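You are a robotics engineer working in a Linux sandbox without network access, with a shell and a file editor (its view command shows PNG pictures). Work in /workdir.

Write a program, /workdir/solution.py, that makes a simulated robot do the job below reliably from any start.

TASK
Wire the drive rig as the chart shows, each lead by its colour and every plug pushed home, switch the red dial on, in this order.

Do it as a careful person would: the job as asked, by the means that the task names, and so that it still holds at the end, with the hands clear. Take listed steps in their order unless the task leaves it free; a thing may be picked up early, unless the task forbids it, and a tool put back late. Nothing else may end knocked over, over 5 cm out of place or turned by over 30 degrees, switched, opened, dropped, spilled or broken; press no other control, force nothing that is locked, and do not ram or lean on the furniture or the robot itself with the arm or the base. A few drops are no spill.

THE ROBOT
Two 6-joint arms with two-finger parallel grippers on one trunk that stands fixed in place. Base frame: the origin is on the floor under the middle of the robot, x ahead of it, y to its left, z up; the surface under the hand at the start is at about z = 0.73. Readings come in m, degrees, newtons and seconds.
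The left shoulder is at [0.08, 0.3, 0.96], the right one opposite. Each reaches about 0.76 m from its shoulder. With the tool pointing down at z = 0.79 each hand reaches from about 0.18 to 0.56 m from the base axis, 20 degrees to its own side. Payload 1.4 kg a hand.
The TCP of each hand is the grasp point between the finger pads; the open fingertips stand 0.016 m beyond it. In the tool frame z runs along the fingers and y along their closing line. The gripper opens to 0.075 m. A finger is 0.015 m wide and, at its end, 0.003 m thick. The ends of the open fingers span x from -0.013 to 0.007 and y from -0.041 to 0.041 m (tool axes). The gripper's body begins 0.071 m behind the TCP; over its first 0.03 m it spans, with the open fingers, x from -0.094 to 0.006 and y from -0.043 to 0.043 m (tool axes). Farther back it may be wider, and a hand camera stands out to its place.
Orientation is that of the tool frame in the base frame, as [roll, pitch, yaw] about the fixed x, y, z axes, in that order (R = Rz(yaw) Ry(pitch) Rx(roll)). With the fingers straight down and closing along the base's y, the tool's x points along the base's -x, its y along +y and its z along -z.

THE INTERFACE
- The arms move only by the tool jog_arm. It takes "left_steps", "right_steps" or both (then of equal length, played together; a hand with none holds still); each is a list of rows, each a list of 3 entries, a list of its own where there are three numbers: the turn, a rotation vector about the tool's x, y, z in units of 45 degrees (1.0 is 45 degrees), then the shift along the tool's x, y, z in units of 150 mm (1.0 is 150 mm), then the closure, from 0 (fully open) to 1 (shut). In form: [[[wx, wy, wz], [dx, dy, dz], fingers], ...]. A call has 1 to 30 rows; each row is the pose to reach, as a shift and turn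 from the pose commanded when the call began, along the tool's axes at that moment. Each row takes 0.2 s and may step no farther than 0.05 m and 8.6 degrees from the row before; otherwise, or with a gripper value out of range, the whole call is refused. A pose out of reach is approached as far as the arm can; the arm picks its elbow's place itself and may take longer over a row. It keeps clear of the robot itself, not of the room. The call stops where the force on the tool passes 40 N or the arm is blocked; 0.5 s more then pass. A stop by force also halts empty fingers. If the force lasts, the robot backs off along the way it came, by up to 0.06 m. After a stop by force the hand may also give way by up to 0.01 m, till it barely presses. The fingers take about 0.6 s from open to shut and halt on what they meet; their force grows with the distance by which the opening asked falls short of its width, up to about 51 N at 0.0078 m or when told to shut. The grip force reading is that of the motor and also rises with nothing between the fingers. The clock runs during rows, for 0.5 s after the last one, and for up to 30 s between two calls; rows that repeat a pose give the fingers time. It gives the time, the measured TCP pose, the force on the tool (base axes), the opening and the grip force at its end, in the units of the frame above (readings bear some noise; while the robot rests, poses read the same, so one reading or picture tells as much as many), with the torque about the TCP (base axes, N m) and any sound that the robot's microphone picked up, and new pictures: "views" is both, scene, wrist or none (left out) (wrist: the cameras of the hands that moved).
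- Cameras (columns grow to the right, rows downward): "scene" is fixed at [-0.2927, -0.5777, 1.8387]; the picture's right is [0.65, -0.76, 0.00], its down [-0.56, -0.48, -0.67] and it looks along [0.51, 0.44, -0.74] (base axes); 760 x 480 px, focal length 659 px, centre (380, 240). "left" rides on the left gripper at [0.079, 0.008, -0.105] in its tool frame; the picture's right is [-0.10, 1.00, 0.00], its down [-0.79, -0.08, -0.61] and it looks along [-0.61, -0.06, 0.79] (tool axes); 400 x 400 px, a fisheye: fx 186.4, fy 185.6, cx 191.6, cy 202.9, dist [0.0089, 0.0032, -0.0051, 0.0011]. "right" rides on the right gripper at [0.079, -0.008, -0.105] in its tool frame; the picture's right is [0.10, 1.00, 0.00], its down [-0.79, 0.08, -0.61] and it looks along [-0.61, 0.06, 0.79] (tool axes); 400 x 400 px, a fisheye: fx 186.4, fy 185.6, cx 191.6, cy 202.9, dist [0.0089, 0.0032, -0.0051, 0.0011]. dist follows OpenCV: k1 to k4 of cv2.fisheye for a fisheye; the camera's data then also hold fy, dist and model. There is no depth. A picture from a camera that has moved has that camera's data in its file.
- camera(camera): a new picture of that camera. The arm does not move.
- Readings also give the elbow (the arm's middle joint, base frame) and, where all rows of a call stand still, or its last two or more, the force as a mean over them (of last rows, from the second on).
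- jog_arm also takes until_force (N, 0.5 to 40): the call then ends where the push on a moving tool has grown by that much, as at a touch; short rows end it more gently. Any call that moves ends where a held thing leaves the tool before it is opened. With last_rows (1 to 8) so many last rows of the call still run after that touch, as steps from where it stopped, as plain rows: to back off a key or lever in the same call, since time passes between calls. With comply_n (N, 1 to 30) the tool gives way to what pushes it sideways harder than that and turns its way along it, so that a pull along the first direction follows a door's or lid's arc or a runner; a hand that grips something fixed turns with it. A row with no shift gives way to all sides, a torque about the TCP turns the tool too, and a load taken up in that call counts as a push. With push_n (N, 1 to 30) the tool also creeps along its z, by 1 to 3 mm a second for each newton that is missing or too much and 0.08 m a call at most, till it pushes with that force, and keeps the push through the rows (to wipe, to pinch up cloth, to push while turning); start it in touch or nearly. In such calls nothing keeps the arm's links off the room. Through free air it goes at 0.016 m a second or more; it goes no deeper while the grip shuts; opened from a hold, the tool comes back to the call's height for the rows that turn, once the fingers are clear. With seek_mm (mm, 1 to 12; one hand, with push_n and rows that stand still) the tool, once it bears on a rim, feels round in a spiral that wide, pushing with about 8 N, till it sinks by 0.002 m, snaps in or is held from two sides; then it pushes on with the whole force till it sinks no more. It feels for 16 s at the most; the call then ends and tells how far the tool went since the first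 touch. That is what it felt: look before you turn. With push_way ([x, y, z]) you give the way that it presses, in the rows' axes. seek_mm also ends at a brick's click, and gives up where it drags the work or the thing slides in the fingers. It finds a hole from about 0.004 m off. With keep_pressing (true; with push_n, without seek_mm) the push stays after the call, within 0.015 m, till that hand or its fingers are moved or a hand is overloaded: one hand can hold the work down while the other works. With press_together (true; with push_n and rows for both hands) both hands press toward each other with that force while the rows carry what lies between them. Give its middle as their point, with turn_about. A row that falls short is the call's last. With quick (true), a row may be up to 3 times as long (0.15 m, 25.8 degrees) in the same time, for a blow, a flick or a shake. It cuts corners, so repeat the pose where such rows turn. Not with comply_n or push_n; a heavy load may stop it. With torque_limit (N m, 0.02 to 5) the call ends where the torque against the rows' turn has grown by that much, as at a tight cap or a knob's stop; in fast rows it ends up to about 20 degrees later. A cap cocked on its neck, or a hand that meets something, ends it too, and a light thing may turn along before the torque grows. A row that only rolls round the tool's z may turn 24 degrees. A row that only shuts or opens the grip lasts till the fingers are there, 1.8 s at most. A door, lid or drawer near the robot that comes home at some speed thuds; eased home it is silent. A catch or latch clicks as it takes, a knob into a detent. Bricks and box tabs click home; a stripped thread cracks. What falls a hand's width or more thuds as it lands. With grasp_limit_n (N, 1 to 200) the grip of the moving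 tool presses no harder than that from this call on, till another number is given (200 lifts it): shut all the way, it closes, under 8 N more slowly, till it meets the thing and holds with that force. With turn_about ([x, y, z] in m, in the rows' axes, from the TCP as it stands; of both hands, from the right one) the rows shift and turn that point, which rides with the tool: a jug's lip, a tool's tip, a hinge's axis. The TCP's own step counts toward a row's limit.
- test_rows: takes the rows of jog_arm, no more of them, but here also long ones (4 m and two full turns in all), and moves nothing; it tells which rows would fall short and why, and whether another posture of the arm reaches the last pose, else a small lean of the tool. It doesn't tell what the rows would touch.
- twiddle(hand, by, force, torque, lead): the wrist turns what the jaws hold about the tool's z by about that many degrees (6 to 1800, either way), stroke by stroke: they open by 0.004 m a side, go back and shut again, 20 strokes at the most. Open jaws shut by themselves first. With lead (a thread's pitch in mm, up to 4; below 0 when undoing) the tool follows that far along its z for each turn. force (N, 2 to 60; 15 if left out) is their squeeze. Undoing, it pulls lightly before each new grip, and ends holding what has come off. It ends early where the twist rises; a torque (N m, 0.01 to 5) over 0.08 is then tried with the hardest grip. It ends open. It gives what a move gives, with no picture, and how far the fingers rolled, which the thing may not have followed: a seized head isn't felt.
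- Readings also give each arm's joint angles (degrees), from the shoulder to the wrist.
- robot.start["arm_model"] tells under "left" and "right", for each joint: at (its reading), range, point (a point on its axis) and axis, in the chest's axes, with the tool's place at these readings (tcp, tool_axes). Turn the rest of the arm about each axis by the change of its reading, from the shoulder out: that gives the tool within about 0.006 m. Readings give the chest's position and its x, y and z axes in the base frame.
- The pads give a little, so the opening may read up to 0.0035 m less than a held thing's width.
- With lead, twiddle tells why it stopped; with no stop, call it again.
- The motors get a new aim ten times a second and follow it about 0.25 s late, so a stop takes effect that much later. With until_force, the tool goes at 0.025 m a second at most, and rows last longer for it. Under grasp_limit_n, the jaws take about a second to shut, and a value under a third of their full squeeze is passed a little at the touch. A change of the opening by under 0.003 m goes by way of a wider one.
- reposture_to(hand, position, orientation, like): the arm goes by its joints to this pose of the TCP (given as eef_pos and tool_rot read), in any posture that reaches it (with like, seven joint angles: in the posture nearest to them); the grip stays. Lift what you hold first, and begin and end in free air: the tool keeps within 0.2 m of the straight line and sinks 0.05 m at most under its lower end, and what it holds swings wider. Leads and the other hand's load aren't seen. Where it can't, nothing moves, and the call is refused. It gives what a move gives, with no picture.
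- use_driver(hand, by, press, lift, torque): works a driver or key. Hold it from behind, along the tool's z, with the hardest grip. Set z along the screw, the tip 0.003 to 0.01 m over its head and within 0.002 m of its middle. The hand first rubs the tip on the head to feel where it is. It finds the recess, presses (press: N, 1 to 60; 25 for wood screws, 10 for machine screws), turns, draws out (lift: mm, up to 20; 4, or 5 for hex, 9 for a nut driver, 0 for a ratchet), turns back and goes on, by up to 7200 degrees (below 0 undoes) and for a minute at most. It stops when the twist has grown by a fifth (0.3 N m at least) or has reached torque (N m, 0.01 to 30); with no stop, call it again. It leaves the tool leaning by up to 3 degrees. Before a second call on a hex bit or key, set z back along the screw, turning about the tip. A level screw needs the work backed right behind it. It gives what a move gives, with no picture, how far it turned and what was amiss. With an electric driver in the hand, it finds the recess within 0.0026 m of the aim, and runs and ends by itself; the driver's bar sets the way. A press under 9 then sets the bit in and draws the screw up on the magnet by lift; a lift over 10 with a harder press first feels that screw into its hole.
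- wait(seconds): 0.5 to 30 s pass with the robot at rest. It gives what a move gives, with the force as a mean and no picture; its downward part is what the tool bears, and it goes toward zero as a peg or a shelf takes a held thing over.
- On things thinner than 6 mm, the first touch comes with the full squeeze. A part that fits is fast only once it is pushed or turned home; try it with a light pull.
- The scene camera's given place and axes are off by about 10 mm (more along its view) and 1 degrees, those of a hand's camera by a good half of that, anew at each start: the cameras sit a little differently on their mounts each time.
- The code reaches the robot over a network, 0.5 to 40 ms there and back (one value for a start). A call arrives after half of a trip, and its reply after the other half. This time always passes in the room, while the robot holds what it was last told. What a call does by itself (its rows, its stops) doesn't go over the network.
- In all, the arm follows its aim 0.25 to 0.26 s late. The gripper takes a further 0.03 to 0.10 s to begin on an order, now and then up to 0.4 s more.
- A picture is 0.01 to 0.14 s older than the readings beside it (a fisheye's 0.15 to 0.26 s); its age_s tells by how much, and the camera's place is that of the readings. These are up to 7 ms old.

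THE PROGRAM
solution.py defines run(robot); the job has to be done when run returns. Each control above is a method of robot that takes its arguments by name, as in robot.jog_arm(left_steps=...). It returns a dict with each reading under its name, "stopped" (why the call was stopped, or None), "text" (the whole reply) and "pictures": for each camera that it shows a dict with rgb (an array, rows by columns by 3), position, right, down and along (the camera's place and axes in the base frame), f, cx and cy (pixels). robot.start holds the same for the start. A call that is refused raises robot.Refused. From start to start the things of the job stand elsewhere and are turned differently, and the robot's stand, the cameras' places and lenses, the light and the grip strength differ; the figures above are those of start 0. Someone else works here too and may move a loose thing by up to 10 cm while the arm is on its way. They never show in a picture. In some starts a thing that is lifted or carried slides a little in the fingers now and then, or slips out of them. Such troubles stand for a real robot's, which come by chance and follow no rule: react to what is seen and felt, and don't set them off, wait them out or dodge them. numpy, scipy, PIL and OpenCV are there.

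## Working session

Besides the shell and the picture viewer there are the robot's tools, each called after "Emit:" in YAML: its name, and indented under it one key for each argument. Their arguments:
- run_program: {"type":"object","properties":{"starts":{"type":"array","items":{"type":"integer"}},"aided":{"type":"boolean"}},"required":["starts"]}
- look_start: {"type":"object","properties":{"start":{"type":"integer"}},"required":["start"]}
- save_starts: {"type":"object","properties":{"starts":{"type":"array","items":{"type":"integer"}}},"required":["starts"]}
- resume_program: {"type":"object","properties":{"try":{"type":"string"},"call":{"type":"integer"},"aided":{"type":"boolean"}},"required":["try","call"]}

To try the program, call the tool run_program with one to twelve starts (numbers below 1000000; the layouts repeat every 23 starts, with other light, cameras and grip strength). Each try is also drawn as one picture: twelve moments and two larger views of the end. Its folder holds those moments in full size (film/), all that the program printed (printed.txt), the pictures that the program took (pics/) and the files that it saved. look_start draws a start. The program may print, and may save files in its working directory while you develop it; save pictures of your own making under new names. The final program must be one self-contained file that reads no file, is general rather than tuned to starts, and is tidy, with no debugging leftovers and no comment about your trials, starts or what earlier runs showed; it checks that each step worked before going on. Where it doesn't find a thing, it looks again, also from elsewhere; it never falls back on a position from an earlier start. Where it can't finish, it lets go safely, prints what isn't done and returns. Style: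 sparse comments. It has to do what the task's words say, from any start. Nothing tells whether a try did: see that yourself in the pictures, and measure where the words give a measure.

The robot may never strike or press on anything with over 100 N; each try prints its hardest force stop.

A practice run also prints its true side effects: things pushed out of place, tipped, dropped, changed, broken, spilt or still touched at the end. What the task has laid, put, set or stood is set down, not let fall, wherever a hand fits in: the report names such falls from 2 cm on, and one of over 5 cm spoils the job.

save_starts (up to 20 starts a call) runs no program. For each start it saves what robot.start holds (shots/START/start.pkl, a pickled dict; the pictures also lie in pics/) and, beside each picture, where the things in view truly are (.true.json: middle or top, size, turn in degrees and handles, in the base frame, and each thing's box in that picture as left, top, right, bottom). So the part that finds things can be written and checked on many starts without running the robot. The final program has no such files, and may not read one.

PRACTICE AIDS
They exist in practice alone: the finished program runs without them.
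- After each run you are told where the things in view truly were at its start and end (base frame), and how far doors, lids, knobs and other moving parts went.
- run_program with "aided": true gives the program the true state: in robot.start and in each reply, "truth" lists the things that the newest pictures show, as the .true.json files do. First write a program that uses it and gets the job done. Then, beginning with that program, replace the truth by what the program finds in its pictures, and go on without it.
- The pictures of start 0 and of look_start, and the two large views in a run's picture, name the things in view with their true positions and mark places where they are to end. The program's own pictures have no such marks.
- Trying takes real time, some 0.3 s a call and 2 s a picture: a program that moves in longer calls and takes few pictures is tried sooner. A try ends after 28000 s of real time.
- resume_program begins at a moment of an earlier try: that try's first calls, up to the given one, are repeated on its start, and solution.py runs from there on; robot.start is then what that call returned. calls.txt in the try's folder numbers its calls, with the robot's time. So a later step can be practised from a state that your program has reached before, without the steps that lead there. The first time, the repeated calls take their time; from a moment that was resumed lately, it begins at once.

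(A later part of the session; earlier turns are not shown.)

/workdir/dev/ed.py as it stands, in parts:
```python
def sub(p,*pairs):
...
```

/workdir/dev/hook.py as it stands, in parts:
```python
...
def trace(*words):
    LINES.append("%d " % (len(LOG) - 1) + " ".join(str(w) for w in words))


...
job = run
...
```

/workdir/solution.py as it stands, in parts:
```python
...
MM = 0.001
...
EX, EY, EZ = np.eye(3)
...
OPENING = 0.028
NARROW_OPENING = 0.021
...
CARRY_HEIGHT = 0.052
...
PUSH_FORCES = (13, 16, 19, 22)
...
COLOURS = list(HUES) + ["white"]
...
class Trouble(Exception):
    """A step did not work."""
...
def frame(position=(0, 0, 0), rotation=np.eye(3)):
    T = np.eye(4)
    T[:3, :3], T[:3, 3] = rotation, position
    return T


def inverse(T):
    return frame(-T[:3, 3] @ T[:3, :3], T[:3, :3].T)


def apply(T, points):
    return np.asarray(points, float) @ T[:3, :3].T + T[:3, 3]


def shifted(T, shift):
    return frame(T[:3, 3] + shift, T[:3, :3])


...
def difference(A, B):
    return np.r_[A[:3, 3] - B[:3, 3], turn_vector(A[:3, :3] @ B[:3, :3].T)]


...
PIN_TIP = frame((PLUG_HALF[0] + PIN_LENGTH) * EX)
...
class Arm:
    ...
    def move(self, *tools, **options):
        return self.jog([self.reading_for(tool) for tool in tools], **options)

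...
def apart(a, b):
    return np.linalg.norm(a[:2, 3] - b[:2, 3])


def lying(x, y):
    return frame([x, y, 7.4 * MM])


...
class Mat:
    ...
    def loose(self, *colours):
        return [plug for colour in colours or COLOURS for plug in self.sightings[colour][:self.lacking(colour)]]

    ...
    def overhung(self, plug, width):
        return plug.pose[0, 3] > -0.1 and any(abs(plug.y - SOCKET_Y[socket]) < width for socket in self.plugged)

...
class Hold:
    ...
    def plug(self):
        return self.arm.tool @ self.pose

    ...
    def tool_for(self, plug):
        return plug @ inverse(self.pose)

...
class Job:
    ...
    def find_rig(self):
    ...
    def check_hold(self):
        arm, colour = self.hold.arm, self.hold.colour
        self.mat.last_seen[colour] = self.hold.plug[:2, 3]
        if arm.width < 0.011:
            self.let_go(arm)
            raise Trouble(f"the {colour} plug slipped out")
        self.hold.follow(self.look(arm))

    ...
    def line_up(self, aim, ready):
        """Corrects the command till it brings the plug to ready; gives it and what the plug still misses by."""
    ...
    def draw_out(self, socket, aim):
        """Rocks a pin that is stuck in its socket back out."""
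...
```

View /workdir/v/a.png

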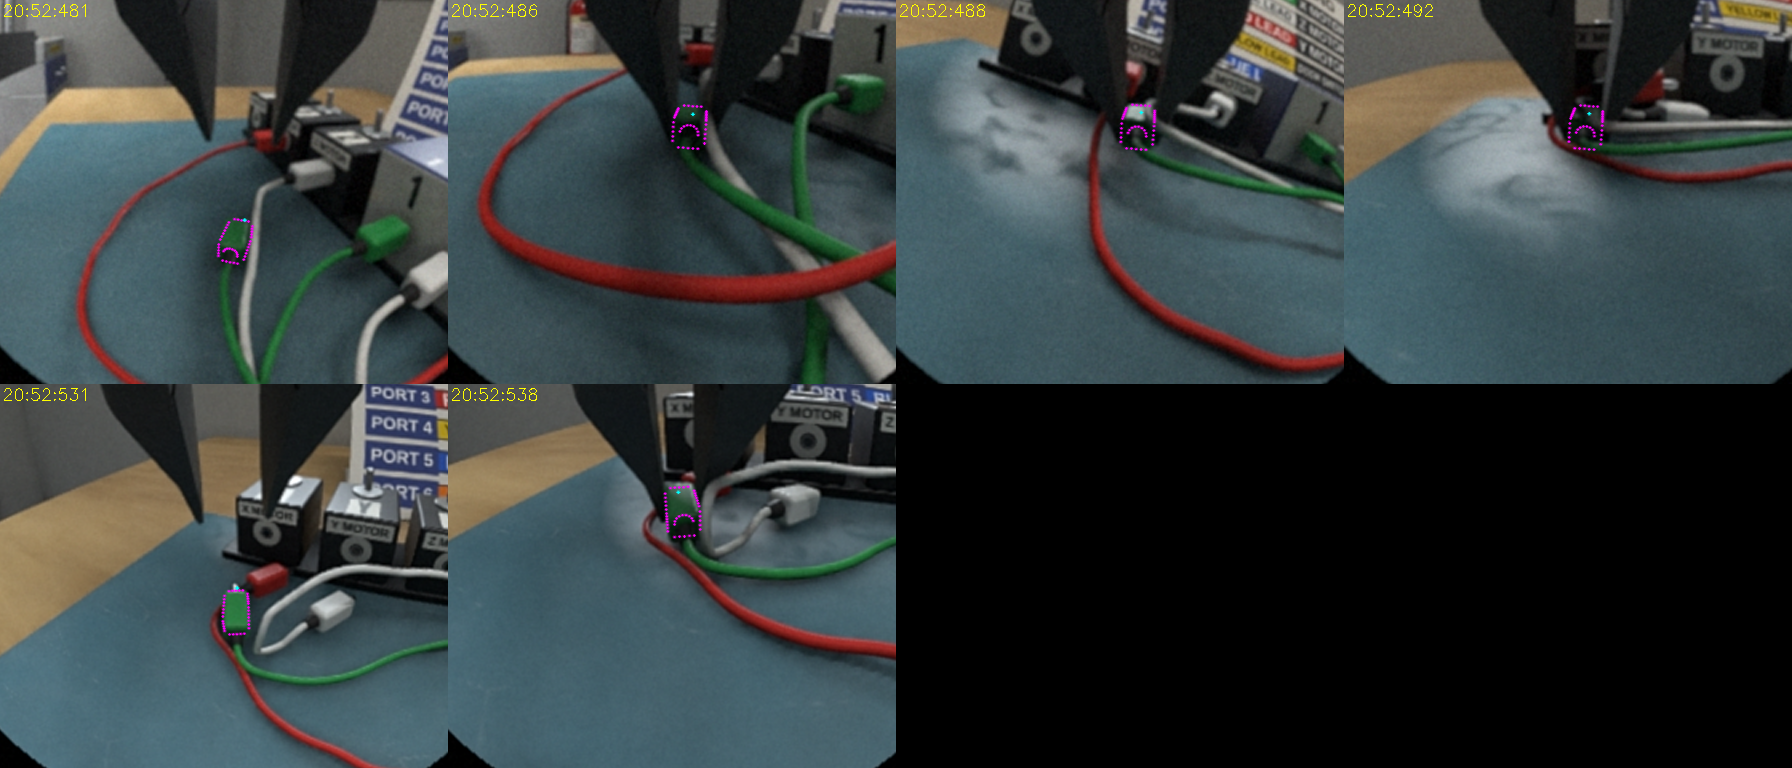

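```bash
cd /workdir; python - <<'E'
import glob,re,numpy as np
first=[];allm=[]
for f in glob.glob('runs/01[78]_*/trace.txt')+glob.glob('runs/020_*/trace.txt')+glob.glob('runs/019_*/trace.txt'):
    new=True
    for l in open(f):
        w=l.split()
        if len(w)<2: continue
        if w[1]=='plan': new=True
        if w[1]=='miss':
            m=np.array(re.findall(r'\[(.*?)\]',l)[0].split(),float)
            (first if new else allm).append((np.linalg.norm(m[:3]),f[5:16],w[0])); new=False
for a in (first,allm):
    a.sort(); print(len(a),[round(a[int(q*(len(a)-1))][0],1) for q in (.5,.9,.99)],[(round(x,1),y,z) for x,y,z in a[-7:]])
E
cat parts/b_vision.py
```

```text
414 [np.float64(1.9), np.float64(2.9), np.float64(4.4)] [(np.float64(4.2), '018_start29', '291'), (np.float64(4.4), '019_start44', '367'), (np.float64(5.1), '019_start36', '1769'), (np.float64(5.1), '017_start30', '631'), (np.float64(8.0), '017_start30', '531'), (np.float64(8.4), '017_start30', '555'), (np.float64(83.5), '020_start52', '490')]
786 [np.float64(0.9), np.float64(1.6), np.float64(5.5)] [(np.float64(16.6), '020_start52', '502'), (np.float64(19.9), '020_start52', '500'), (np.float64(20.5), '017_start30', '574'), (np.float64(21.2), '020_start52', '498'), (np.float64(21.7), '020_start52', '494'), (np.float64(22.4), '020_start52', '496'), (np.float64(29.2), '020_start52', '492')]
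# ---------------------------------------------------------------- pictures

BRIGHT, BLUISH, REDDISH, WARM = np.array([[1 / 3] * 3, [-0.7, -0.7, 1.4], [1, -0.5, -0.5], [0.7, 0, -0.7]])


class View:
    """A fisheye picture; pose is the camera's in the rig's frame, covered is what the gripper hides."""

    def __init__(self, data):
        self.rgb = np.asarray(data["rgb"])
        self.smooth = cv2.GaussianBlur(self.rgb.astype(np.float32), (0, 0), 0.7)
        self.focal = np.array([data["f"], data.get("fy", data["f"])], float)
        self.centre = np.array([data["cx"], data["cy"]], float)
        self.dist = np.r_[np.asarray(data["dist"], float)[::-1], 1.0]
        axes = np.array([data["right"], data["down"], data["along"]], float).T
        self.given = frame(data["position"], Rotation.from_matrix(axes).as_matrix())
        self.pose, self.quality = None, 0.0
        self.covered = np.zeros(self.rgb.shape[:2], np.uint8)
        self.hue, self.saturation, self.value = cv2.split(cv2.cvtColor(self.smooth, cv2.COLOR_RGB2HSV))

    def project(self, points, pose=None):
        pose = self.pose if pose is None else pose
        p = (np.asarray(points, float) - pose[:3, 3]) @ pose[:3, :3]
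        r = np.hypot(p[..., 0], p[..., 1]) + 1e-12
        angle = np.arctan2(r, p[..., 2])
        radius = angle * np.polyval(self.dist, np.minimum(angle, 1.4) ** 2)
        return self.centre + self.focal * p[..., :2] * (radius / r)[..., None]

    def rays(self, pixels):
        p = (np.asarray(pixels, float) - self.centre) / self.focal
        angle = radius = np.linalg.norm(p, axis=-1, keepdims=True) + 1e-12
        for _ in range(3):
            angle = radius / np.polyval(self.dist, np.minimum(angle, 1.4) ** 2)
        return np.concatenate([p / radius * np.sin(angle), np.cos(angle)], -1) @ self.pose[:3, :3].T

    def on_level(self, pixels, z):
        rays, eye = self.rays(pixels), self.pose[:3, 3]
        return eye + rays * (z - eye[2]) / np.minimum(rays[..., 2:], -1e-3)

    def all_pixels(self):
        return np.stack(np.indices(self.covered.shape)[::-1], -1)

    def in_picture(self, pixels, margin=4):
        size = np.array(self.rgb.shape[1::-1])
        return ((pixels >= margin) & (pixels < size - 1 - margin)).all(-1) & (
            np.linalg.norm(pixels - self.centre, axis=-1) < 1.11 * self.focal[0] - margin)

    def shows(self, pixels):
        return self.in_picture(pixels) & (sample(self.covered, pixels) == 0)

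    def tinted(self, hue, tolerance, saturation):
        off = np.abs((self.hue - hue + 180) % 360 - 180)
        return (ramp(off, tolerance + 3, tolerance - 3) * ramp(self.saturation, saturation - 0.08, saturation + 0.08)
                * ramp(self.value, 20, 35))

    def coloured(self, colour):
        """How surely each pixel has a lead's colour, from 0 to 1."""
        if colour in HUES:
            return self.tinted(*HUES[colour])
        red = self.smooth[..., 0]
        ground = cv2.morphologyEx(cv2.medianBlur(red, 5), cv2.MORPH_OPEN, np.ones((35, 35), np.uint8))
        return ramp(self.saturation, 0.27, 0.17) * ramp(red / (ground + 10), 1.1, 1.4) * ramp(red, 40, 60)


def sample(image, pixels):
    shape = pixels.shape[:-1]
    if not pixels.size:
        return np.zeros(shape + image.shape[2:], image.dtype)
    places = pixels.reshape(shape[0], -1, 2).astype(np.float32)
    values = cv2.remap(image, places, None, cv2.INTER_LINEAR, borderMode=cv2.BORDER_REPLICATE)
    return values.reshape(shape + image.shape[2:])


def edge_normals(view, pose, points, along, across=None):
    """Pixels of points on edges, and the picture's directions across those edges."""
    pixels = view.project(points, pose)
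    normals = unit(view.project(points + 1e-4 * along, pose) - pixels)[:, ::-1] * [1, -1]
    if across is not None:
        normals *= np.sign(((view.project(points + 1e-4 * across, pose) - pixels) * normals).sum(1))[:, None]
    return pixels, normals


def find_edges(image, pixels, normals, channels, reach):
    """Place and height of the steepest rise of each channel mix along each normal."""
    steps = np.arange(-reach - 1.5, reach + 1.6, 0.5)
    profile = (sample(image, pixels[:, None] + steps[:, None] * normals[:, None]) * channels[..., None, :]).sum(-1)
    rise, steps = profile[:, 4:] - profile[:, :-4], steps[3:-3]
    before, here, after = rise[:, :-2], rise[:, 1:-1], rise[:, 2:]
    peaks = np.where((here >= before) & (here > after), np.maximum(here, 0), 0)
    at = np.arange(len(pixels)), (peaks * (1 - 0.6 * (steps / reach) ** 2)).argmax(1)
    bend = np.maximum(2 * here[at] - before[at] - after[at], 1e-6)
    offsets = steps[at[1]] + np.clip(0.25 * (after[at] - before[at]) / bend, -0.25, 0.25)
    return pixels + offsets[:, None] * normals, peaks[at]


# ---------------------------------------------------------------- the gripper in its own camera

def finger_outline(width):
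    points, along = [], []
    for a, b, count in zip(FINGER[:-1], FINGER[1:], (5, 6, 4, 1, 7, 10, 3)):
        points += [a + (b - a) * (k + 0.5) / count + EY * width / 2 for k in range(count)]
        along += [unit(b - a)] * count
    points, along = np.array(points[2:]), np.array(along[2:])
    return np.vstack([points, points * [1, -1, 1]]), np.vstack([along, along * [-1, 1, -1]])


def fit_mount(nominal, shots):
    """The camera's true pose in the tool frame, from pictures of the fingers at known openings."""
    shifts = grid(*[np.arange(-18, 18.1, 1.5) * MM] * 3)
    score = -5 * (shifts ** 2).sum(1)
    for view, width in shots:
        points, along = finger_outline(width)
        normals = edge_normals(view, nominal, points, along)[1]
        pixels, light = view.project(points - shifts[:, None], nominal), np.log(view.smooth.mean(2) + 10)
        score += np.clip(sample(light, pixels + 1.5 * normals) - sample(light, pixels - 1.5 * normals),
                         -0.1, 0.3).mean(1)
    x = np.r_[shifts[score.argmax()], 0, 0, 0]
    for reach in (3, 2, 1.5):
        edges, weights = [], []
        for view, width in shots:
            points, along = finger_outline(width)
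            pixels, normals = edge_normals(view, nudged(nominal, x), points, along)
            found, strength = find_edges(view.smooth, pixels, normals, BRIGHT, reach)
            edges.append((view, points, found, normals))
            weights.append(4 * ramp(strength, 5, 15))
        x, _ = solve(lambda x: np.concatenate([((v.project(p, nudged(nominal, x)) - f) * n).sum(1)
                                               for v, p, f, n in edges]),
                     x, np.concatenate(weights), np.diag(np.r_[6, 4, 6, 6, 6, 6] * MM) ** 2, reach / 2)
    return nudged(nominal, x)


def gripper_cover(view, mount, width):
    side = width / 2 + 0.027
    body = [[0.007, side, -0.05], [0.007, 0, -0.05], [0.007, -side, -0.05], [0, -0.05, -0.09],
            [-0.015, -0.03, -0.12], [-0.015, -0.03, -0.2], [-0.015, 0.03, -0.2], [-0.015, 0.03, -0.12], [0, 0.05, -0.09]]
    cover = np.zeros(view.rgb.shape[:2], np.uint8)
    for outline in (body, FINGER + EY * width / 2, (FINGER + EY * width / 2) * [1, -1, 1]):
        cv2.fillPoly(cover, [view.project(outline, mount).round().astype(np.int32)], 1)
    return cover


# ---------------------------------------------------------------- the rig

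Marks = namedtuple("Marks", "points along across facing channels")


def rig_marks():
    """Points on the rig's clear edges (drawn in mm); across points to the side where the channel is higher."""
    marks, hole = [], SOCKET_Z / MM

    def line(a, b, across, count, facing, channel=BRIGHT):
        a, b = np.array(a, float), np.array(b, float)
        for k in range(count):
            marks.append(((a + (b - a) * (k + 0.5) / count) * MM, unit(b - a), across, facing, channel))

    def circle(centre, radius, u, v, sign, count, gap=0):
        for angle in (gap + (np.arange(count) + 0.5) / count * (360 - 2 * gap)) * DEG:
            out, facing = np.cos(angle) * u + np.sin(angle) * v, np.cross(u, v)
            marks.append(((centre + radius * out) * MM, np.cross(facing, out), sign * out, facing, BRIGHT))

    def box(centre, u, half_u, half_y, sign, count_u, count_y):
        for side in (-1, 1):
            for a, b, count in ((half_u * u, half_y * EY, count_u), (half_y * EY, half_u * u, count_y)):
                line(centre - 0.8 * a + side * b, centre + 0.8 * a + side * b, sign * side * unit(b), count,
                     np.cross(u, EY))

    line([0.6, -335, 0], [0.6, 335, 0], -EZ, 45, -EX)
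    line([-244.6, -390, 0], [-244.6, 390, 0], -EX, 30, EZ, WARM)
    line([0, -118, 9.5], [0, 118, 9.5], EZ, 30, -EX)
    line([0, -118, 71.3], [0, 118, 71.3], EZ, 30, -EX, BLUISH)
    line([66.5, -118, 71.3], [66.5, 118, 71.3], -EX, 20, EZ, BLUISH)
    line([0, 91.3, 48], [0, 91.3, 58], EY, 2, -EX)
    line([0, 86.9, 48], [0, 86.9, 58], -EY, 2, -EX)
    line([32.4, -243, 57.8], [32.4, -217, 57.8], EZ, 4, -EX, REDDISH)
    line([56.4, -243, 71.3], [56.4, -217, 71.3], -EX, 4, EZ, REDDISH)
    line([32.4, -178, 57.8], [32.4, -152, 57.8], -EZ, 4, -EX)
    for side in (-1, 1):
        line([0, side * 118.7, 10], [0, side * 118.7, 55], -side * EY, 8, -EX)
        line([-240, side * 399, 0], [40, side * 399, 0], side * EY, 10, EZ, WARM)
        line([32.4, side * 14.4 - 230, 60], [32.4, side * 14.4 - 230, 68], -side * EY, 2, -side * EY, REDDISH)
    for y in (90, 54, 18, -18, -54, -90, -165, -230, -295):
        circle(np.array([0, y, hole]), 3.1, EZ, EY, 1, 8)
    for y in (54, 18, -54, -90):
        box(np.array([0, y, 57.3]), EZ, 9.3, 4.9, 1, 2, 1)
        box(np.array([12.9, y, 71.3]), EX, 6.8, 3.5, -1, 2, 1)
    for y in (165, 230, 295):
        circle(np.array([0, y, hole]), 10.6, EZ, EY, -1, 12, gap=40)
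        circle(np.array([0, y, hole]), 4.4, EZ, EY, 1, 8)
        circle(np.array([44.1, y, 60]), 11.8, EX, EY, -1, 8)
        box(np.array([16.1, y, 57.8]), EX, 12.6, 11.2, -1, 3, 3)
        line([0, y - 20, 55], [0, y + 20, 55], -EZ, 5, -EX)
        line([0, -y - 21, 9.7], [0, -y + 21, 9.7], EZ, 6, -EX)
        line([0, -y - 21, 56.5], [0, -y + 21, 56.5], EZ, 3, -EX)
        line([26, -y - 20, 57.8], [26, -y + 20, 57.8], -EX, 4, EZ)
        for side in (-1, 1):
            line([0, y + side * 10, 43.5], [0, y + side * 21, 43.5], EZ, 2, -EX)
            line([0, y + side * 22.4, 44], [0, y + side * 22.4, 53], -side * EY, 2, -EX)
            line([1.8, side * 26 - y, 11], [1.8, side * 26 - y, 35], -side * EY, 4, -side * EY)
    return Marks(*(np.array(column, float) for column in zip(*marks)))


MARKS = rig_marks()
RIG_BLOCKS = np.array([[[3, -117, 0], [64, 117, 68]], [[33, -77, 70], [59, -48, 92]], [[33, -307, 58], [55, -283, 92]]]
                      + [[[3, y - 22, 0], [61, y + 22, 55]] for y in (295, 230, 165, -165, -230, -295)]) * MM


def behind(blocks, eye, points):
    """Which points the axis-parallel blocks hide from the eye."""
    way = eye - points + 1e-9
    a, b = (blocks[:, None, 0] - points) / way, (blocks[:, None, 1] - points) / way
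    enter, leave = np.minimum(a, b).max(-1), np.maximum(a, b).min(-1)
    return ((leave > enter) & (leave > 0) & (enter < 1)).any(0)


def search_rig(views):
    """The rig's rough pose in the base frame, from the colours of its faces; views are posed in that frame."""
    sides = [y + d for y in (0.165, 0.23, 0.295) for d in (-0.019, 0.019)]
    faces = [grid([0.03, 0.058], np.linspace(-0.112, 0.112, 12), [0.071]),
             np.vstack([grid([0], np.linspace(-0.112, 0.112, 12), [0.02]), grid([0], -np.array(sides), [0.02, 0.045])]),
             np.vstack([grid([0], sides, [0.02]), grid([0], np.linspace(-0.33, 0.33, 20), [0.004]),
                        grid([0.01], [-0.13, -0.1975, -0.2625, 0.13], [0.008])]),
             grid([-0.012, -0.03], np.linspace(-0.385, 0.385, 14), [0])]
    looks = [[view.tinted(230, 14, 0.3), ramp(view.saturation, 0.25, 0.15) * ramp(view.value, 45, 65),
              ramp(view.value, 55, 35), view.tinted(192, 22, 0.2)] for view in views]

    def score(poses):
        total = 0
        cos, sin = np.cos(poses[:, 2:]), np.sin(poses[:, 2:])
        for index, p in enumerate(faces):
            points = np.stack([poses[:, :1] + cos * p[:, 0] - sin * p[:, 1], poses[:, 1:2] + sin * p[:, 0] + cos * p[:, 1],
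                               0 * cos + MAT_HEIGHT + p[:, 2]], -1)
            for view, look in zip(views, looks):
                pixels = view.project(points)
                total = total + ((sample(look[index], pixels) - 0.4) * view.shows(pixels)).sum(1)
        return total

    poses = grid(np.arange(0.36, 0.7, 0.012), np.arange(-0.3, 0.3, 0.015), np.arange(-15, 16, 3) * DEG)
    poses = poses[score(poses).argmax()] + grid(np.arange(-12, 13, 3) * MM, np.arange(-21, 22, 3) * MM,
                                                np.arange(-3, 3.1, 0.5) * DEG)
    x, y, yaw = poses[np.argsort(score(poses))[-10:]].mean(0)
    return frame([x, y, MAT_HEIGHT], turn(yaw * EZ))


def match_rig(view, tool, mount, spread, hidden, wide):
    """Correction to the tool's pose that lays the rig's edges on the picture, its covariance and the share that fits."""
    camera = tool @ mount
    to_eye = camera[:3, 3] - MARKS.points
    pixels = view.project(MARKS.points, camera)
    seen = (view.in_picture(pixels) & (sample(hidden, pixels) == 0) & (np.linalg.norm(to_eye, axis=1) < 0.42)
            & ((unit(to_eye) * MARKS.facing).sum(1) > 0.22 * (1 - np.abs(MARKS.facing[:, 1])))
            & ~behind(RIG_BLOCKS, camera[:3, 3], MARKS.points))
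    if seen.sum() < 50:
        return np.zeros(6), spread, 0.0
    points, along, across, _, channels = (column[seen] for column in MARKS)

    def seen_at(x):
        return view.project(points, nudged(tool, x) @ mount)

    x = np.zeros(6)
    if wide:
        pixels, normals = edge_normals(view, camera, points, along, across)
        slopes = np.stack([(seen_at(1e-5 * e) - pixels) / 1e-5 for e in np.eye(6)])
        random, scatter = np.random.default_rng(0), 1.5 * spread
        for blur in (3, 3, 2, 2, 1.5, 1):
            light = cv2.GaussianBlur(np.log(view.smooth + 15), (0, 0), 0.6 * blur)
            tries = random.multivariate_normal(x, scatter, 800)
            moved = pixels + np.tensordot(tries, slopes, 1)
            rise = ((sample(light, moved + blur * normals) - sample(light, moved - blur * normals)) * channels).sum(-1)
            best = tries[np.argsort(np.clip(rise, -0.2, 0.3).sum(1))[-25:]]
            x, scatter = best.mean(0), 1.5 * np.cov(best.T) + 0.02 * scatter
    for reach in (4, 2.5, 1.5, 1.5):
        pixels, normals = edge_normals(view, nudged(tool, x) @ mount, points, along, across)
        found, strength = find_edges(view.smooth, pixels, normals, channels, reach)
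        x, covariance = solve(lambda x: ((seen_at(x) - found) * normals).sum(1), x, 2 * ramp(strength, 4, 16),
                              spread, reach / 2)
    fits = (strength > 6) & (np.abs(((seen_at(x) - found) * normals).sum(1)) < 0.7)
    upright = np.abs(across[:, 1]) > 0.7
    return x, covariance, min(fits.mean(), (fits[upright].sum() + 1) / (upright.sum() + 3) + 0.1)
```

```bash
cd /workdir; cat parts/c_plugs.py parts/c2_chart.py; cat dev/build.py; cat dev/x4.py
```

```text
# ---------------------------------------------------------------- plugs

CORNERS = grid(*[[-1, 1]] * 3)
PIN_TIP = frame((PLUG_HALF[0] + PIN_LENGTH) * EX)


def plug_outline(eye):
    """Points on the outline of a plug's body as seen from eye, their edges' directions and the way outward."""
    core, outline = PLUG_HALF - PLUG_ROUNDING, []
    for axis, count in enumerate((7, 5, 5)):
        i, j = (axis + 1) % 3, (axis + 2) % 3
        for side_i, side_j in itertools.product((-1, 1), repeat=2):
            if (side_i * eye[i] > core[i]) != (side_j * eye[j] > core[j]):
                for share in np.linspace(-0.8, 0.8, count):
                    point = np.roll([share, side_i, side_j], axis) * core
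                    out = unit(np.cross(np.eye(3)[axis], point - eye))
                    out *= np.sign(out @ point)
                    outline.append((point + PLUG_ROUNDING * out, np.eye(3)[axis], out))
    if unit(eye)[0] < -0.72:
        for angle in np.arctan2(eye[2], eye[1]) + np.linspace(-85, 85, 9) * DEG:
            radial = np.array([0, np.cos(angle), np.sin(angle)])
            outline.append((SLEEVE_RADIUS * radial - PLUG_HALF * EX, np.cross(EX, radial), -radial))
    return (np.array(column) for column in zip(*outline))


def overlap(view, evidence, poses):
    """For each pose of a plug, the evidence summed over its body's image, and that image's area."""
    centres = view.project(poses[:, :3, 3])
    arms = poses[:, :3, :3].transpose(0, 2, 1) * (PLUG_HALF - 0.4 * MM)[:, None]
    arms = (view.project(poses[:, None, :3, 3] + arms) - view.project(poses[:, None, :3, 3] - arms)) / 2
    normals = unit(arms[..., ::-1] * [1, -1])
    widths = np.abs(normals @ arms.transpose(0, 2, 1)).sum(2)
    size = np.abs(arms).sum(1).max()
    step = max(size / 14, 0.7)
    low, high = centres.min(0) - size, centres.max(0) + size
    pixels = grid(np.arange(low[0], high[0], step), np.arange(low[1], high[1], step))
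    depth = (normals @ pixels.T - normals @ centres[..., None]).astype(np.float32)
    inside = np.clip(0.5 - (np.abs(depth) - widths[..., None].astype(np.float32)).max(1) / step, 0, 1)
    return inside @ sample(evidence, pixels) * step ** 2, inside.sum(1) * step ** 2


def fit_plug(view, coloured, pose, spread):
    """Refines a plug's pose on the edges of its body; spread is in the plug's own axes."""
    def placed(x):
        return pose @ frame(x[:3], turn(x[3:]))

    x = np.zeros(6)
    for reach in (3, 2, 1.5, 1.5):
        camera = inverse(placed(x)) @ view.pose
        points, along, out = plug_outline(camera[:3, 3])
        pixels, normals = edge_normals(view, camera, points, along, -out)
        inner, outer = pixels + 2 * normals, pixels - (reach + 0.5) * normals
        channels = 0.6 * unit(sample(view.smooth, inner) - sample(view.smooth, outer))
        found, strength = find_edges(view.smooth, pixels, normals, channels, reach)
        step = sample(coloured, found + 2 * normals) - sample(coloured, found - 2.5 * normals)
        free = ~behind(np.array([[[-30, -3.4, -3.4], [-16, 3.4, 3.4]]]) * MM, camera[:3, 3], points)
        free &= view.shows(pixels + 2 * normals)
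        weights = 4 * ramp(strength, 4, 14) * ramp(step, -0.2, 0.5) * free

        def residuals(x):
            return ((view.project(apply(placed(x), points)) - found) * normals).sum(1)

        x, _ = solve(residuals, x, weights, np.diag(spread) ** 2, reach / 2)
    return placed(x), (weights * (np.abs(residuals(x)) < 0.8)).sum() / (4 * max(free.sum(), 8))


def tail_face(view, plug, margin):
    """The picture of a plug's rear face with the dark sleeve, five columns to a millimetre of height."""
    across, heights = np.arange(-14, 15) * 0.4, np.arange(-12 - 5 * margin, 27 + 5 * margin) * 0.2
    points = grid([0], across, heights).reshape(len(across), -1, 3) * MM - PLUG_HALF * EX
    without_glare = view.value * (0.3 + 0.7 * view.saturation)
    return np.log(sample(without_glare, view.project(apply(plug, points))) + 8)


def between_pads(held):
    along = unit(held[:3, 0] * [1, 0, 1])
    across = EY * np.sign(held[1, 1])
    return frame(held[:3, 3] * [1, 0, 1], np.array([along, across, np.cross(along, across)]).T)


def tail_evidence(view, coloured, pose):
    """How well a dark sleeve and a cord show behind a plug."""
    fan = np.array([[[-21 - r * np.cos(a), r * np.sin(a), -0.1 * r] for r in (4, 7, 10, 13, 16)]
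                    for a in np.arange(-36, 37, 9) * DEG]) * MM
    cord = sample(coloured, view.project(apply(pose, fan))).mean(1).max()
    sleeve = view.project(apply(pose, np.array([[-16, 0, 1], [-18, 0, 1], [-20, 0, 1]]) * MM))
    body = sample(view.value, view.project(apply(pose, np.array([[-6, 0, 7], [0, 0, 7], [6, 0, 7]]) * MM))).mean()
    return cord + 0.5 * ramp(sample(view.value, sleeve).mean() / body, 0.8, 0.4)


def find_plugs(view, colour, taken=(), expected=()):
    """Poses of the plugs of one colour that lie loose, each with a score; taken are sockets that hold one."""
    coloured, pixels, eye = view.coloured(colour), view.all_pixels(), view.pose[:3, 3]
    ground = view.on_level(pixels, 0.008)
    distance = np.linalg.norm(ground - eye, axis=-1)
    on_mat = (-0.21 < ground[..., 0]) & (ground[..., 0] < -0.002) & (np.abs(ground[..., 1]) < 0.395)
    known = view.shows(pixels) & on_mat & (distance < 0.36)
    for socket in taken:
        known &= plug_cover(view, seated(socket), view.pose) == 0
    coloured = coloured * known
    solid = cv2.morphologyEx((coloured > 0.4).astype(np.uint8), cv2.MORPH_CLOSE, np.ones((2, 2), np.uint8))
    thickness = cv2.distanceTransform(solid, cv2.DIST_L2, 5) * distance / view.focal[0]
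    peaks = (thickness > 0.0052) & (thickness >= cv2.dilate(thickness, np.ones((13, 13), np.uint8)) - 0.0008)
    centres = cv2.connectedComponentsWithStats(peaks.astype(np.uint8))[3][1:]
    evidence, plugs = (2 * coloured - known).astype(np.float32), []
    centres = centres[np.argsort(-sample(thickness, centres))[:8]]
    spots = list(view.on_level(centres, 0.0075))
    spots += [pose[:3, 3] * [1, 1, 0] + 0.0075 * EZ for pose in expected
              if sample(known.astype(np.uint8), view.project(pose[None, :3, 3]))[0]]
    for spot in spots:
        poses = np.array([frame(spot + [x, y, 0], turn(yaw * EZ)) for x, y, yaw in
                          grid(np.arange(-4, 5, 2) * MM, np.arange(-4, 5, 2) * MM, np.arange(0, 180, 12) * DEG)])
        pose = poses[overlap(view, evidence, poses)[0].argmax()]
        pose = max(pose, pose @ frame(rotation=turn(np.pi * EZ)), key=lambda p: tail_evidence(view, coloured, p))
        pose, fit = fit_plug(view, coloured, pose, np.r_[4 * MM, 4 * MM, 0.4 * MM, 3 * DEG, 2 * DEG, 15 * DEG])
        inside, area = overlap(view, evidence, pose[None])
        filled, tail = inside[0] / area[0], tail_evidence(view, coloured, pose)
        score = filled + fit + 0.5 * tail
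        if filled > 0.15 and fit > 0.35 and (colour in HUES or score > 1.35):
            plugs.append((score, pose))
    kept = []
    for score, pose in sorted(plugs, key=lambda plug: -plug[0]):
        if all(np.linalg.norm(pose[:3, 3] - other[:3, 3]) > 0.014 for _, other in kept):
            kept.append((score, pose))
    return kept


def plug_cover(view, pose, camera, margin=1.5 * MM):
    corners = view.project(apply(pose, CORNERS * (PLUG_HALF + margin)), camera)
    cover = np.zeros(view.rgb.shape[:2], np.uint8)
    return cv2.fillConvexPoly(cover, cv2.convexHull(corners.round().astype(np.int32)), 1)


def seated(socket):
    return frame([-PLUG_HALF[0], SOCKET_Y[socket], SOCKET_Z])


def plug_in(view, colour, socket, out=0.0):
    """The pose of a plug that sticks in a socket, about that far out, or None."""
    guess, coloured = shifted(seated(socket), -out * EX), view.coloured(colour)
    if np.linalg.norm(guess[:3, 3] - view.pose[:3, 3]) > NEAR:
        return None
    pose, fit = fit_plug(view, coloured, guess, np.r_[4 * MM, 0.7 * MM, 0.3 * MM, 5 * DEG, 1 * DEG, 1 * DEG])
    inside, area = overlap(view, coloured.astype(np.float32), pose[None])
    trace("home?", socket, fmt(difference(pose, seated(socket))[:3]), "%.2f %.2f" % (fit, inside[0] / area[0]))  # DEV
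    return pose if fit > 0.25 and inside[0] > 0.3 * area[0] and apart(pose, guess) < 4 * MM else None


# ---------------------------------------------------------------- the chart and the dial

ROW_TOPS = np.round(12 + 41.3 * np.arange(6)).astype(int)


def behind_the_rig(view, yaw):
    """The picture laid on a plane that leans like the chart's board, a pixel to the millimetre."""
    plane = frame([0.22, 0.03, 0.15], turn(yaw * EZ) @ turn(30 * DEG * EY) @ np.array([-EZ, -EY, -EX]).T)
    pixels = view.project(apply(plane, grid(np.arange(-280, 320), np.arange(-480, 480), [0]) * MM))
    return sample(view.rgb, pixels.reshape(600, 960, 2)).astype(np.float32)


def find_table(view):
    """The chart's table seen squarely, or None."""
    def scaled(image, scale):
        return cv2.resize(image, None, fx=scale, fy=scale, interpolation=cv2.INTER_AREA)

    model, matches = np.ones((264, 408), np.float32), []
    for top in ROW_TOPS:
        model[top:top + 34, 12:103] = model[top:top + 34, 254:396] = 0.3
        model[top + 4:top + 30, 103:254] = model[top + 9:top + 25, 18:390] = 0.6
    for yaw in np.arange(-35, 36, 5) * DEG:
        grey = scaled(behind_the_rig(view, yaw), 0.5).mean(2)
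        for scale in np.arange(0.7, 1.4, 0.03):
            scores = cv2.matchTemplate(grey, scaled(model, scale / 2), cv2.TM_CCOEFF_NORMED)
            matches.append((scores.max(), yaw, scale, *cv2.minMaxLoc(scores)[3]))
    _, yaw, scale, left, top = max(matches)
    board, warp = behind_the_rig(view, yaw), np.float32([[scale, 0, 2 * left], [0, scale, 2 * top], [0, 0, 1]])
    try:
        fit, warp = cv2.findTransformECC(model, board.mean(2), warp, cv2.MOTION_HOMOGRAPHY,
                                         (cv2.TERM_CRITERIA_COUNT, 30, 0), None, 9)
    except cv2.error:
        return None
    trace("table", "%.2f %.2f %.2f %d" % (max(matches)[0], fit, scale, round(yaw / DEG)), left, top)  # DEV
    if fit < 0.55:
        return None
    return cv2.warpPerspective(board, warp, model.shape[::-1], flags=cv2.INTER_LINEAR | cv2.WARP_INVERSE_MAP)


def lettering(cell):
    """The light letters of a cell, cut out and brought to one height; a row for each column."""
    ink = ramp(cell, *np.percentile(cell, (20, 97)) + [0, 1]).astype(np.float32)
    rows, columns = np.flatnonzero(ink.mean(1) >= 0.4 * ink.mean(1).max()), np.flatnonzero(ink.max(0) >= 0.5 * ink.max())
    ink = ink[rows[0]:rows[-1] + 1, columns[0]:columns[-1] + 1]
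    ink = cv2.resize(ink, (max(20 * ink.shape[1] // ink.shape[0], 1), 20), interpolation=cv2.INTER_AREA)
    return ink.T


def unlikeness(letters, word):
    """How badly letters match a word, which may be stretched unevenly."""
    drawn = cv2.putText(np.zeros((90, 90 + 60 * len(word)), np.uint8), word, (20, 70), cv2.FONT_HERSHEY_SIMPLEX, 2.5, 255, 9)
    drawn = cv2.GaussianBlur(lettering(drawn), (0, 0), 1.3)
    total = np.r_[0, np.full(len(drawn) - 1, np.inf)]
    for costs in ((letters[:, None] - drawn) ** 2).mean(2):
        padded = np.r_[np.inf, np.inf, total]
        total = costs + np.minimum(padded[1:-1], np.minimum(total, padded[:-2]) + 0.02)
    return min(total[-1] / len(letters), 0.3)


def chart_costs(table):
    """For each row, how badly it matches each lead colour and each device."""
    paper = np.median([table[top + 37, 20:390] for top in ROW_TOPS[:5]], axis=(0, 1))
    costs = np.zeros((2, 6, 6))
    for row, top in enumerate(ROW_TOPS):
        cell = table[top + 7:top + 27, 106:251].reshape(-1, 3) / paper
        hue, saturation, _ = cv2.cvtColor(cell[None].astype(np.float32), cv2.COLOR_RGB2HSV)[0].T
        tint = (saturation * np.exp(1j * hue * DEG))[saturation >= np.median(saturation)].mean()
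        tint /= max(abs(tint), 0.4)
        costs[0, row] = [abs(tint - np.exp(1j * HUES[colour][0] * DEG)) if colour in HUES else 2 * abs(tint) for colour in COLOURS]
        letters = lettering(table[top + 4:top + 30, 258:392].mean(2))
        costs[1, row] = [50 * unlikeness(letters, device) for device in DEVICES]
    return costs


def assignment(costs):
    """The best column for each row, and by how much the next best choice is worse."""
    rows, columns = linear_sum_assignment(costs)
    others = []
    for row in rows:
        barred = costs.copy()
        barred[row, columns[row]] = 1e6
        others.append(barred[linear_sum_assignment(barred)].sum())
    return columns, min(others) - costs[rows, columns].sum()


def dial_angle(view):
    """Where the white pointer on the dial's red bar points, or None if the dial does not show."""
    corner = view.project(DIAL - 0.01 * EZ) - 36
    red = sample(view.tinted(-6, 18, 0.33), corner + grid(np.arange(216), np.arange(216)).reshape(216, 216, 2) / 3)
    rim = 13.5 * np.exp(1j * np.arange(0, 360, 15) * DEG)
    shapes = [([[p.real, p.imag, z] for p in rim for z in (-22, -17)], 1),
              (grid([-15, 15], [-4.8, 4.8], [-17, 0]), 1), (grid([2.5, 14.5], [-1.3, 1.3], [0]), 0)]
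    matches = []
    for angle in np.arange(-90, 91, 1.5) * DEG:
        drawn = np.zeros_like(red)
        for points, redness in shapes:
            pixels = 3 * (view.project(DIAL + MM * np.array(points) @ turn(angle * EZ).T) - corner)
            cv2.fillConvexPoly(drawn, cv2.convexHull(pixels[:, ::-1].round().astype(np.int32)), redness)
        matches.append((cv2.matchTemplate(red, drawn[12:-12, 12:-12], cv2.TM_CCOEFF_NORMED).max(), angle))
    likeness, angle = max(matches)
    trace("dial", "%.1f %.2f" % (angle / DEG, likeness))  # DEV
    return angle if likeness > 0.7 else None


import sys,re
args=sys.argv[1:]
final='final' in args
parts=['parts/%s.py'%p for p in ('a_base','b_vision','c_plugs','c2_chart','d_arm')]+['parts/e_plan.py','parts/f_job.py']+[a for a in args if a.endswith('.py')]
s=''.join(open('/workdir/'+p).read() for p in parts)
if final: s=''.join(l for l in s.splitlines(True) if not l.rstrip().endswith('# DEV'))
else: s+=open('/workdir/dev/hook.py').read()
open('/workdir/solution.py','w').write(s.rstrip()+'\n'); compile(s,'s','exec'); print(len(s.splitlines()),'lines')


# injected faults
import random as _random
_R = _random.Random()
_carry, _push, _init = Job.carry, Job.push_home, Job.__init__


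def init(self, robot):
    _init(self, robot)
    _R.seed(str(robot.start["left_eef_pos"]))
    self.drops, self.half = set(_R.sample(range(22), 4)), dict(zip(_R.sample(range(12), 2), "ab"))
    self.carries = self.pushes = 0


def carry(self, goal):
    self.carries += 1
    if self.carries - 1 in self.drops:
        arm, here = self.hold.arm, self.hold.plug
        share = _R.random()
        at = frame([-0.07 + 0.03 * _R.random() ** 2, here[1, 3] + share * (goal[1, 3] - here[1, 3]), CARRY_HEIGHT], turn((1 - share) * heading(here) * EZ))
        arm.move(self.hold.tool_for(shifted(here, 0.045 * EZ)), self.hold.tool_for(at))
        arm.grip(0.024); arm.grip(0)
        trace("TROUBLE injected drop", self.hold.colour, fmt(at))
        self.check_hold()
    _carry(self, goal)


def push_home(self, socket):
    self.pushes += 1
    kind = self.half.get(self.pushes - 1)
    if kind:
        arm = self.hold.arm
        aim = arm.aim
        arm.heard, self.mat.unsure[socket] = "", self.hold.colour
        arm.press(aim, 4 * EX, [0, SOCKET_Y[socket], SOCKET_Z])
        self.check_hold()
        trace("TROUBLE injected half", kind, socket, fmt(self.hold.plug), arm.heard)
        if kind == "a":
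            self.let_go(arm)
            raise Trouble("left")
        self.draw_out(socket, shifted(aim, -0.013 * arm.rig[:3, 0]))
        return False
    return _push(self, socket)


Job.__init__, Job.carry, Job.push_home = init, carry, push_home
```

```bash
cd /workdir; cp -r parts parts_v20; cd dev; cat ed.py; python - <<'E'
from ed import sub
sub('f_job',
'''        arrived = self.hold.arm.move(*map(self.hold.tool_for, path + [goal]), hold=2)
        self.check_hold()
        if not arrived:
            raise Trouble(f"the {self.hold.colour} lead is caught")
''','''        arrived = hold.arm.move(*map(hold.tool_for, path + [goal]), hold=2) and apart(hold.plug, goal) < 0.025
        if not arrived:
            slack = frame([min(here[0, 3], lane), (here[1, 3] + hold.plug[1, 3]) / 2, CARRY_HEIGHT])
            hold.arm.move(hold.tool_for(slack), hold=2)
        self.check_hold()
        if not arrived:
            raise Trouble(f"the {hold.colour} lead is caught")
''',
'''        here, lane = self.hold.plug, min(goal[0, 3], -0.07)''','''        hold, here, lane = self.hold, self.hold.plug, min(goal[0, 3], -0.07)''',
'''            if hold.slid > 4 * MM or self.blind_looks > 2:
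                raise Trouble(f"the {hold.colour} plug cannot be aimed")
            miss = difference(ready @ PIN_TIP, hold.plug @ PIN_TIP)
''','''            miss = difference(ready @ PIN_TIP, hold.plug @ PIN_TIP)
            if hold.slid > 4 * MM or self.blind_looks > 2 or np.linalg.norm(miss[:3]) > 0.025:
                raise Trouble(f"the {hold.colour} plug cannot be aimed")
''',
'''        for force in PUSH_FORCES:
''','''        for force in PUSH_FORCES[:2 + self.missed.count(socket) // 2]:
''',
'''                self.rig_moved += beyond
''','',
'''(force > 15 and self.rig_moved > 0.025)''','''(force > 15 and apart(arm.rig, self.first_rig) > 0.025)''',
'''        else:
            self.draw_out(''','''        else:
            self.missed.append(socket)
            self.draw_out(''',
'''        for side, up in ((0, 0), (0, 1), (0, -1), (1, 0), (-1, 0)):
            aim, miss = self.line_up(aim, shifted(ready, np.array([0, side, up]) * MM))
''','''        for aside in (np.zeros(3), [EZ, -EZ, EY, -EY][self.missed.count(socket) // 2 % 4] * MM):
            aim, miss = self.line_up(aim, shifted(ready, aside))
''',
'''        self.planner = self.hold = None
        self.rig_moved, self.blind_looks, self.missing, self.dial_on = 0.0, 0, [], False
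''','''        self.planner = self.hold = self.first_rig = None
        self.blind_looks, self.missing, self.missed, self.dial_on = 0, [], [], False
''',
'''                self.blind_looks = 0
                return
''','''                self.blind_looks = 0
                return rig
''',
'''        job.find_rig()
''','''        job.first_rig = job.find_rig()
''',
'''        roomy = self.mat.clearance(plug, pose, OPENING) > 0 and not self.mat.overhung(plug, 0.019)
''','''        roomy = (self.mat.clearance(plug, pose, OPENING) > 0 and not self.mat.overhung(plug, 0.019)
                 and not self.mat.beside_a_cord(plug))
''')
sub('e_plan','''    def clearance(self''','''    def beside_a_cord(self, plug):
        others = np.any([cells for colour, cells in self.cords.items() if colour != plug.colour], 0)
        return (np.abs(apply(inverse(plug.pose), self.cells[others])) < 0.016).all(1).sum() > 4

    def clearance(self''')
E
cd ..; python dev/build.py final; awk 'length>120{print FILENAME": "FNR": "length}' solution.py; cat dev/hook.py
```

```text
def sub(p,*pairs):
    p='/workdir/parts/'+p+'.py'; s=open(p).read()
    for a,b in zip(pairs[::2],pairs[1::2]):
        if isinstance(a,tuple):
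            i=s.index(a[0]); j=s.index(a[1],i); s=s[:i]+b+s[j:]
        else:
            assert s.count(a)==1,(p,a,s.count(a)); s=s.replace(a,b)
    open(p,'w').write(s)
1592 lines
solution.py: 263: 121
solution.py: 358: 123
solution.py: 373: 121
solution.py: 597: 121
solution.py: 605: 125
solution.py: 623: 131
solution.py: 1049: 121
solution.py: 1381: 122
solution.py: 1478: 123


# ---------------------------------------------------------------- development harness
import pickle, time, traceback
np.set_printoptions(precision=1, suppress=True, linewidth=220)
LOG, NOTES, LINES = [], [], []


def fmt(x):
    x = np.asarray(x, float)
    if x.shape == (4, 4):
        x = np.r_[x[:3, 3], Rotation.from_matrix(x[:3, :3]).as_euler("xyz")]
    return "[" + " ".join("%.1f" % v for v in x * np.r_[1e3, 1e3, 1e3, 57.3, 57.3, 57.3][:len(x)]) + "]"


def trace(*words):
    LINES.append("%d " % (len(LOG) - 1) + " ".join(str(w) for w in words))


def keep(**what):
    NOTES.append(dict(what, call=len(LOG) - 1))


def true_rig(start):
    Y = dict(red=(.367, .303), yellow=(.233, .169), green=(.099, .035), orange=(-.035, -.099), white=(-.169, -.233), blue=(-.303, -.367))
    A, B = [], []
    for c, ys in Y.items():
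        T = sorted([t["centre"] for t in start.get("truth", []) if t["name"] == c + " plug"], key=lambda p: -p[1])
        if len(T) == 2:
            A += ys; B += T
    if len(A) < 4:
        return None
    k = np.polyfit(A, np.array(B)[:, :2], 1)
    return frame([*k[1], 0.738], turn(np.arctan2(-k[0, 0], k[0, 1]) * EZ)) @ frame([0.0588, 0, 0])


def truth(colour, plug):
    rig = true_rig(LOG[0][2])
    T = [t for t in LOG[-1][2].get("truth") or [] if t["name"] == colour + " plug"]
    if rig is None or not T:
        return ""
    t = min(T, key=lambda t: np.linalg.norm(apply(inverse(rig), t["centre"]) - plug[:3, 3]))
    return "ERR " + fmt(plug[:3, 3] - apply(inverse(rig), t["centre"])) + " true yaw %.0f pitch %d" % (t["yaw"] - 90 - heading(rig) / DEG, 90 - t["tilt"])


def packed(reply):
    reply = dict(reply)
    reply["pictures"] = {k: dict(v, rgb=cv2.imencode(".png", np.asarray(v["rgb"]))[1]) for k, v in (reply.get("pictures") or {}).items()}
    return reply


class Proxy:
    def __init__(self, robot):
        self.robot, self.start, self.Refused = robot, robot.start, robot.Refused
        LOG.append(("start", {}, packed(robot.start)))

    def __getattr__(self, name):
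        def call(**kw):
            reply = getattr(self.robot, name)(**kw)
            LOG.append((name, kw, packed(reply)))
            odd = [l for l in reply["text"].split("\n") if not l.startswith(("t:", "head pan", "left_", "right_", "chest", "left joints", "right joints", "stops so far", "stopped in"))]
            if name != "camera" and (odd or reply["stopped"]):
                trace("REPLY", reply["stopped"], "|", " / ".join(odd)[:400])
            return reply
        return call


job = run


def run(robot):
    began = time.time()
    try:
        job(Proxy(robot))
    except BaseException:
        trace(traceback.format_exc())
        print(traceback.format_exc())
    print("calls", len(LOG), "real %.0f cpu %.0f" % (time.time() - began, time.process_time()))
    open("trace.txt", "w").write("\n".join(LINES) + "\n")
    pickle.dump((LOG, NOTES), open("log.pkl", "wb"))
```

```bash
cd /workdir/dev; python - <<'E'
from ed import sub
sub('f_job',
'''        if not arrived:
            slack = frame([min(here[0, 3], lane), (here[1, 3] + hold.plug[1, 3]) / 2, CARRY_HEIGHT])
            hold.arm.move(hold.tool_for(slack), hold=2)
        self.check_hold()
        if not arrived:
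''','''        self.check_hold()
        if not arrived:
            slack = frame([min(here[0, 3], lane), (here[1, 3] + hold.plug[1, 3]) / 2, CARRY_HEIGHT])
            hold.arm.move(hold.tool_for(slack), hold=2)
''',
'''                    arm = self.hold.arm
                    arm.move(self.hold.tool_for(lying(min(self.hold.plug[0, 3], -0.05), self.hold.plug[1, 3])), pace=0.01)
''','''                    arm, (x, y) = self.hold.arm, self.hold.plug[:2, 3]
                    arm.move(self.hold.tool_for(lying(min(x, -0.05), y)), pace=0.01)
''',
'''            self.mat.unsure = {socket: colour for socket in self.planner.sockets[colour] if socket not in self.mat.plugged}
''','''            self.mat.unsure = dict.fromkeys(self.planner.empty_sockets(colour), colour)
''')
sub('e_plan',
'''    def pairs(self, colour):
        """A lead's loose plugs, each with its socket."""
        return list(zip(sorted(self.mat.loose(colour), key=lambda plug: plug.y),
                        [socket for socket in self.sockets[colour] if socket not in self.mat.plugged]))
''','''    def empty_sockets(self, colour):
        return [socket for socket in self.sockets[colour] if socket not in self.mat.plugged]

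    def pairs(self, colour):
        """A lead's loose plugs, each with its socket."""
        return list(zip(sorted(self.mat.loose(colour), key=lambda plug: plug.y), self.empty_sockets(colour)))
''',
'''        snagged = any(apart(plug.pose, snag) < 0.01 for snag in self.mat.snags)
        return snagged or self.mat.overhung(plug, 0.012) or self.mat.clearance(plug, plug.pose, NARROW_OPENING) < -2 * MM
''','''        return (any(apart(plug.pose, snag) < 0.01 for snag in self.mat.snags) or self.mat.overhung(plug, 0.012)
                or self.mat.clearance(plug, plug.pose, NARROW_OPENING) < -2 * MM)
''')
sub('b_vision',
'''    body = [[0.007, side, -0.05], [0.007, 0, -0.05], [0.007, -side, -0.05], [0, -0.05, -0.09],
            [-0.015, -0.03, -0.12], [-0.015, -0.03, -0.2], [-0.015, 0.03, -0.2], [-0.015, 0.03, -0.12], [0, 0.05, -0.09]]
''','''    body = [[0.007, side, -0.05], [0.007, 0, -0.05], [0.007, -side, -0.05], [0, -0.05, -0.09], [-0.015, -0.03, -0.12],
            [-0.015, -0.03, -0.2], [-0.015, 0.03, -0.2], [-0.015, 0.03, -0.12], [0, 0.05, -0.09]]
''',
'''        cos, sin = np.cos(poses[:, 2:]), np.sin(poses[:, 2:])
''','''        x, y, cos, sin = poses[:, :1], poses[:, 1:2], np.cos(poses[:, 2:]), np.sin(poses[:, 2:])
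''',
'''np.stack([poses[:, :1] + cos * p[:, 0] - sin * p[:, 1], poses[:, 1:2] + sin * p[:, 0] + cos * p[:, 1],''',
'''np.stack([x + cos * p[:, 0] - sin * p[:, 1], y + sin * p[:, 0] + cos * p[:, 1],''',
'''"""Correction to the tool's pose that lays the rig's edges on the picture, its covariance and the share that fits."""''',
'''"""The tool's correction that lays the rig's edges on the picture, its covariance and the share that fits."""''')
sub('c2_chart',
'''    rows, columns = np.flatnonzero(ink.mean(1) >= 0.4 * ink.mean(1).max()), np.flatnonzero(ink.max(0) >= 0.5 * ink.max())
''','''    rows = np.flatnonzero(ink.mean(1) >= 0.4 * ink.mean(1).max())
    columns = np.flatnonzero(ink.max(0) >= 0.5 * ink.max())
''',
'''    drawn = cv2.putText(np.zeros((90, 90 + 60 * len(word)), np.uint8), word, (20, 70), cv2.FONT_HERSHEY_SIMPLEX, 2.5, 255, 9)
''','''    drawn = np.zeros((90, 90 + 60 * len(word)), np.uint8)
    cv2.putText(drawn, word, (20, 70), cv2.FONT_HERSHEY_SIMPLEX, 2.5, 255, 9)
''',
'''else 2 * abs(tint) for colour in COLOURS]''','''else 2 * abs(tint)
                         for colour in COLOURS]''')
E
cd ..; python dev/build.py final; awk 'length>120{print FILENAME": "FNR": "length}' solution.py; python dev/build.py; df -h /workdir | tail -1
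```

```text
1596 lines
1706 lines
/dev/vda        252G  6.4G   75G   8% /
```

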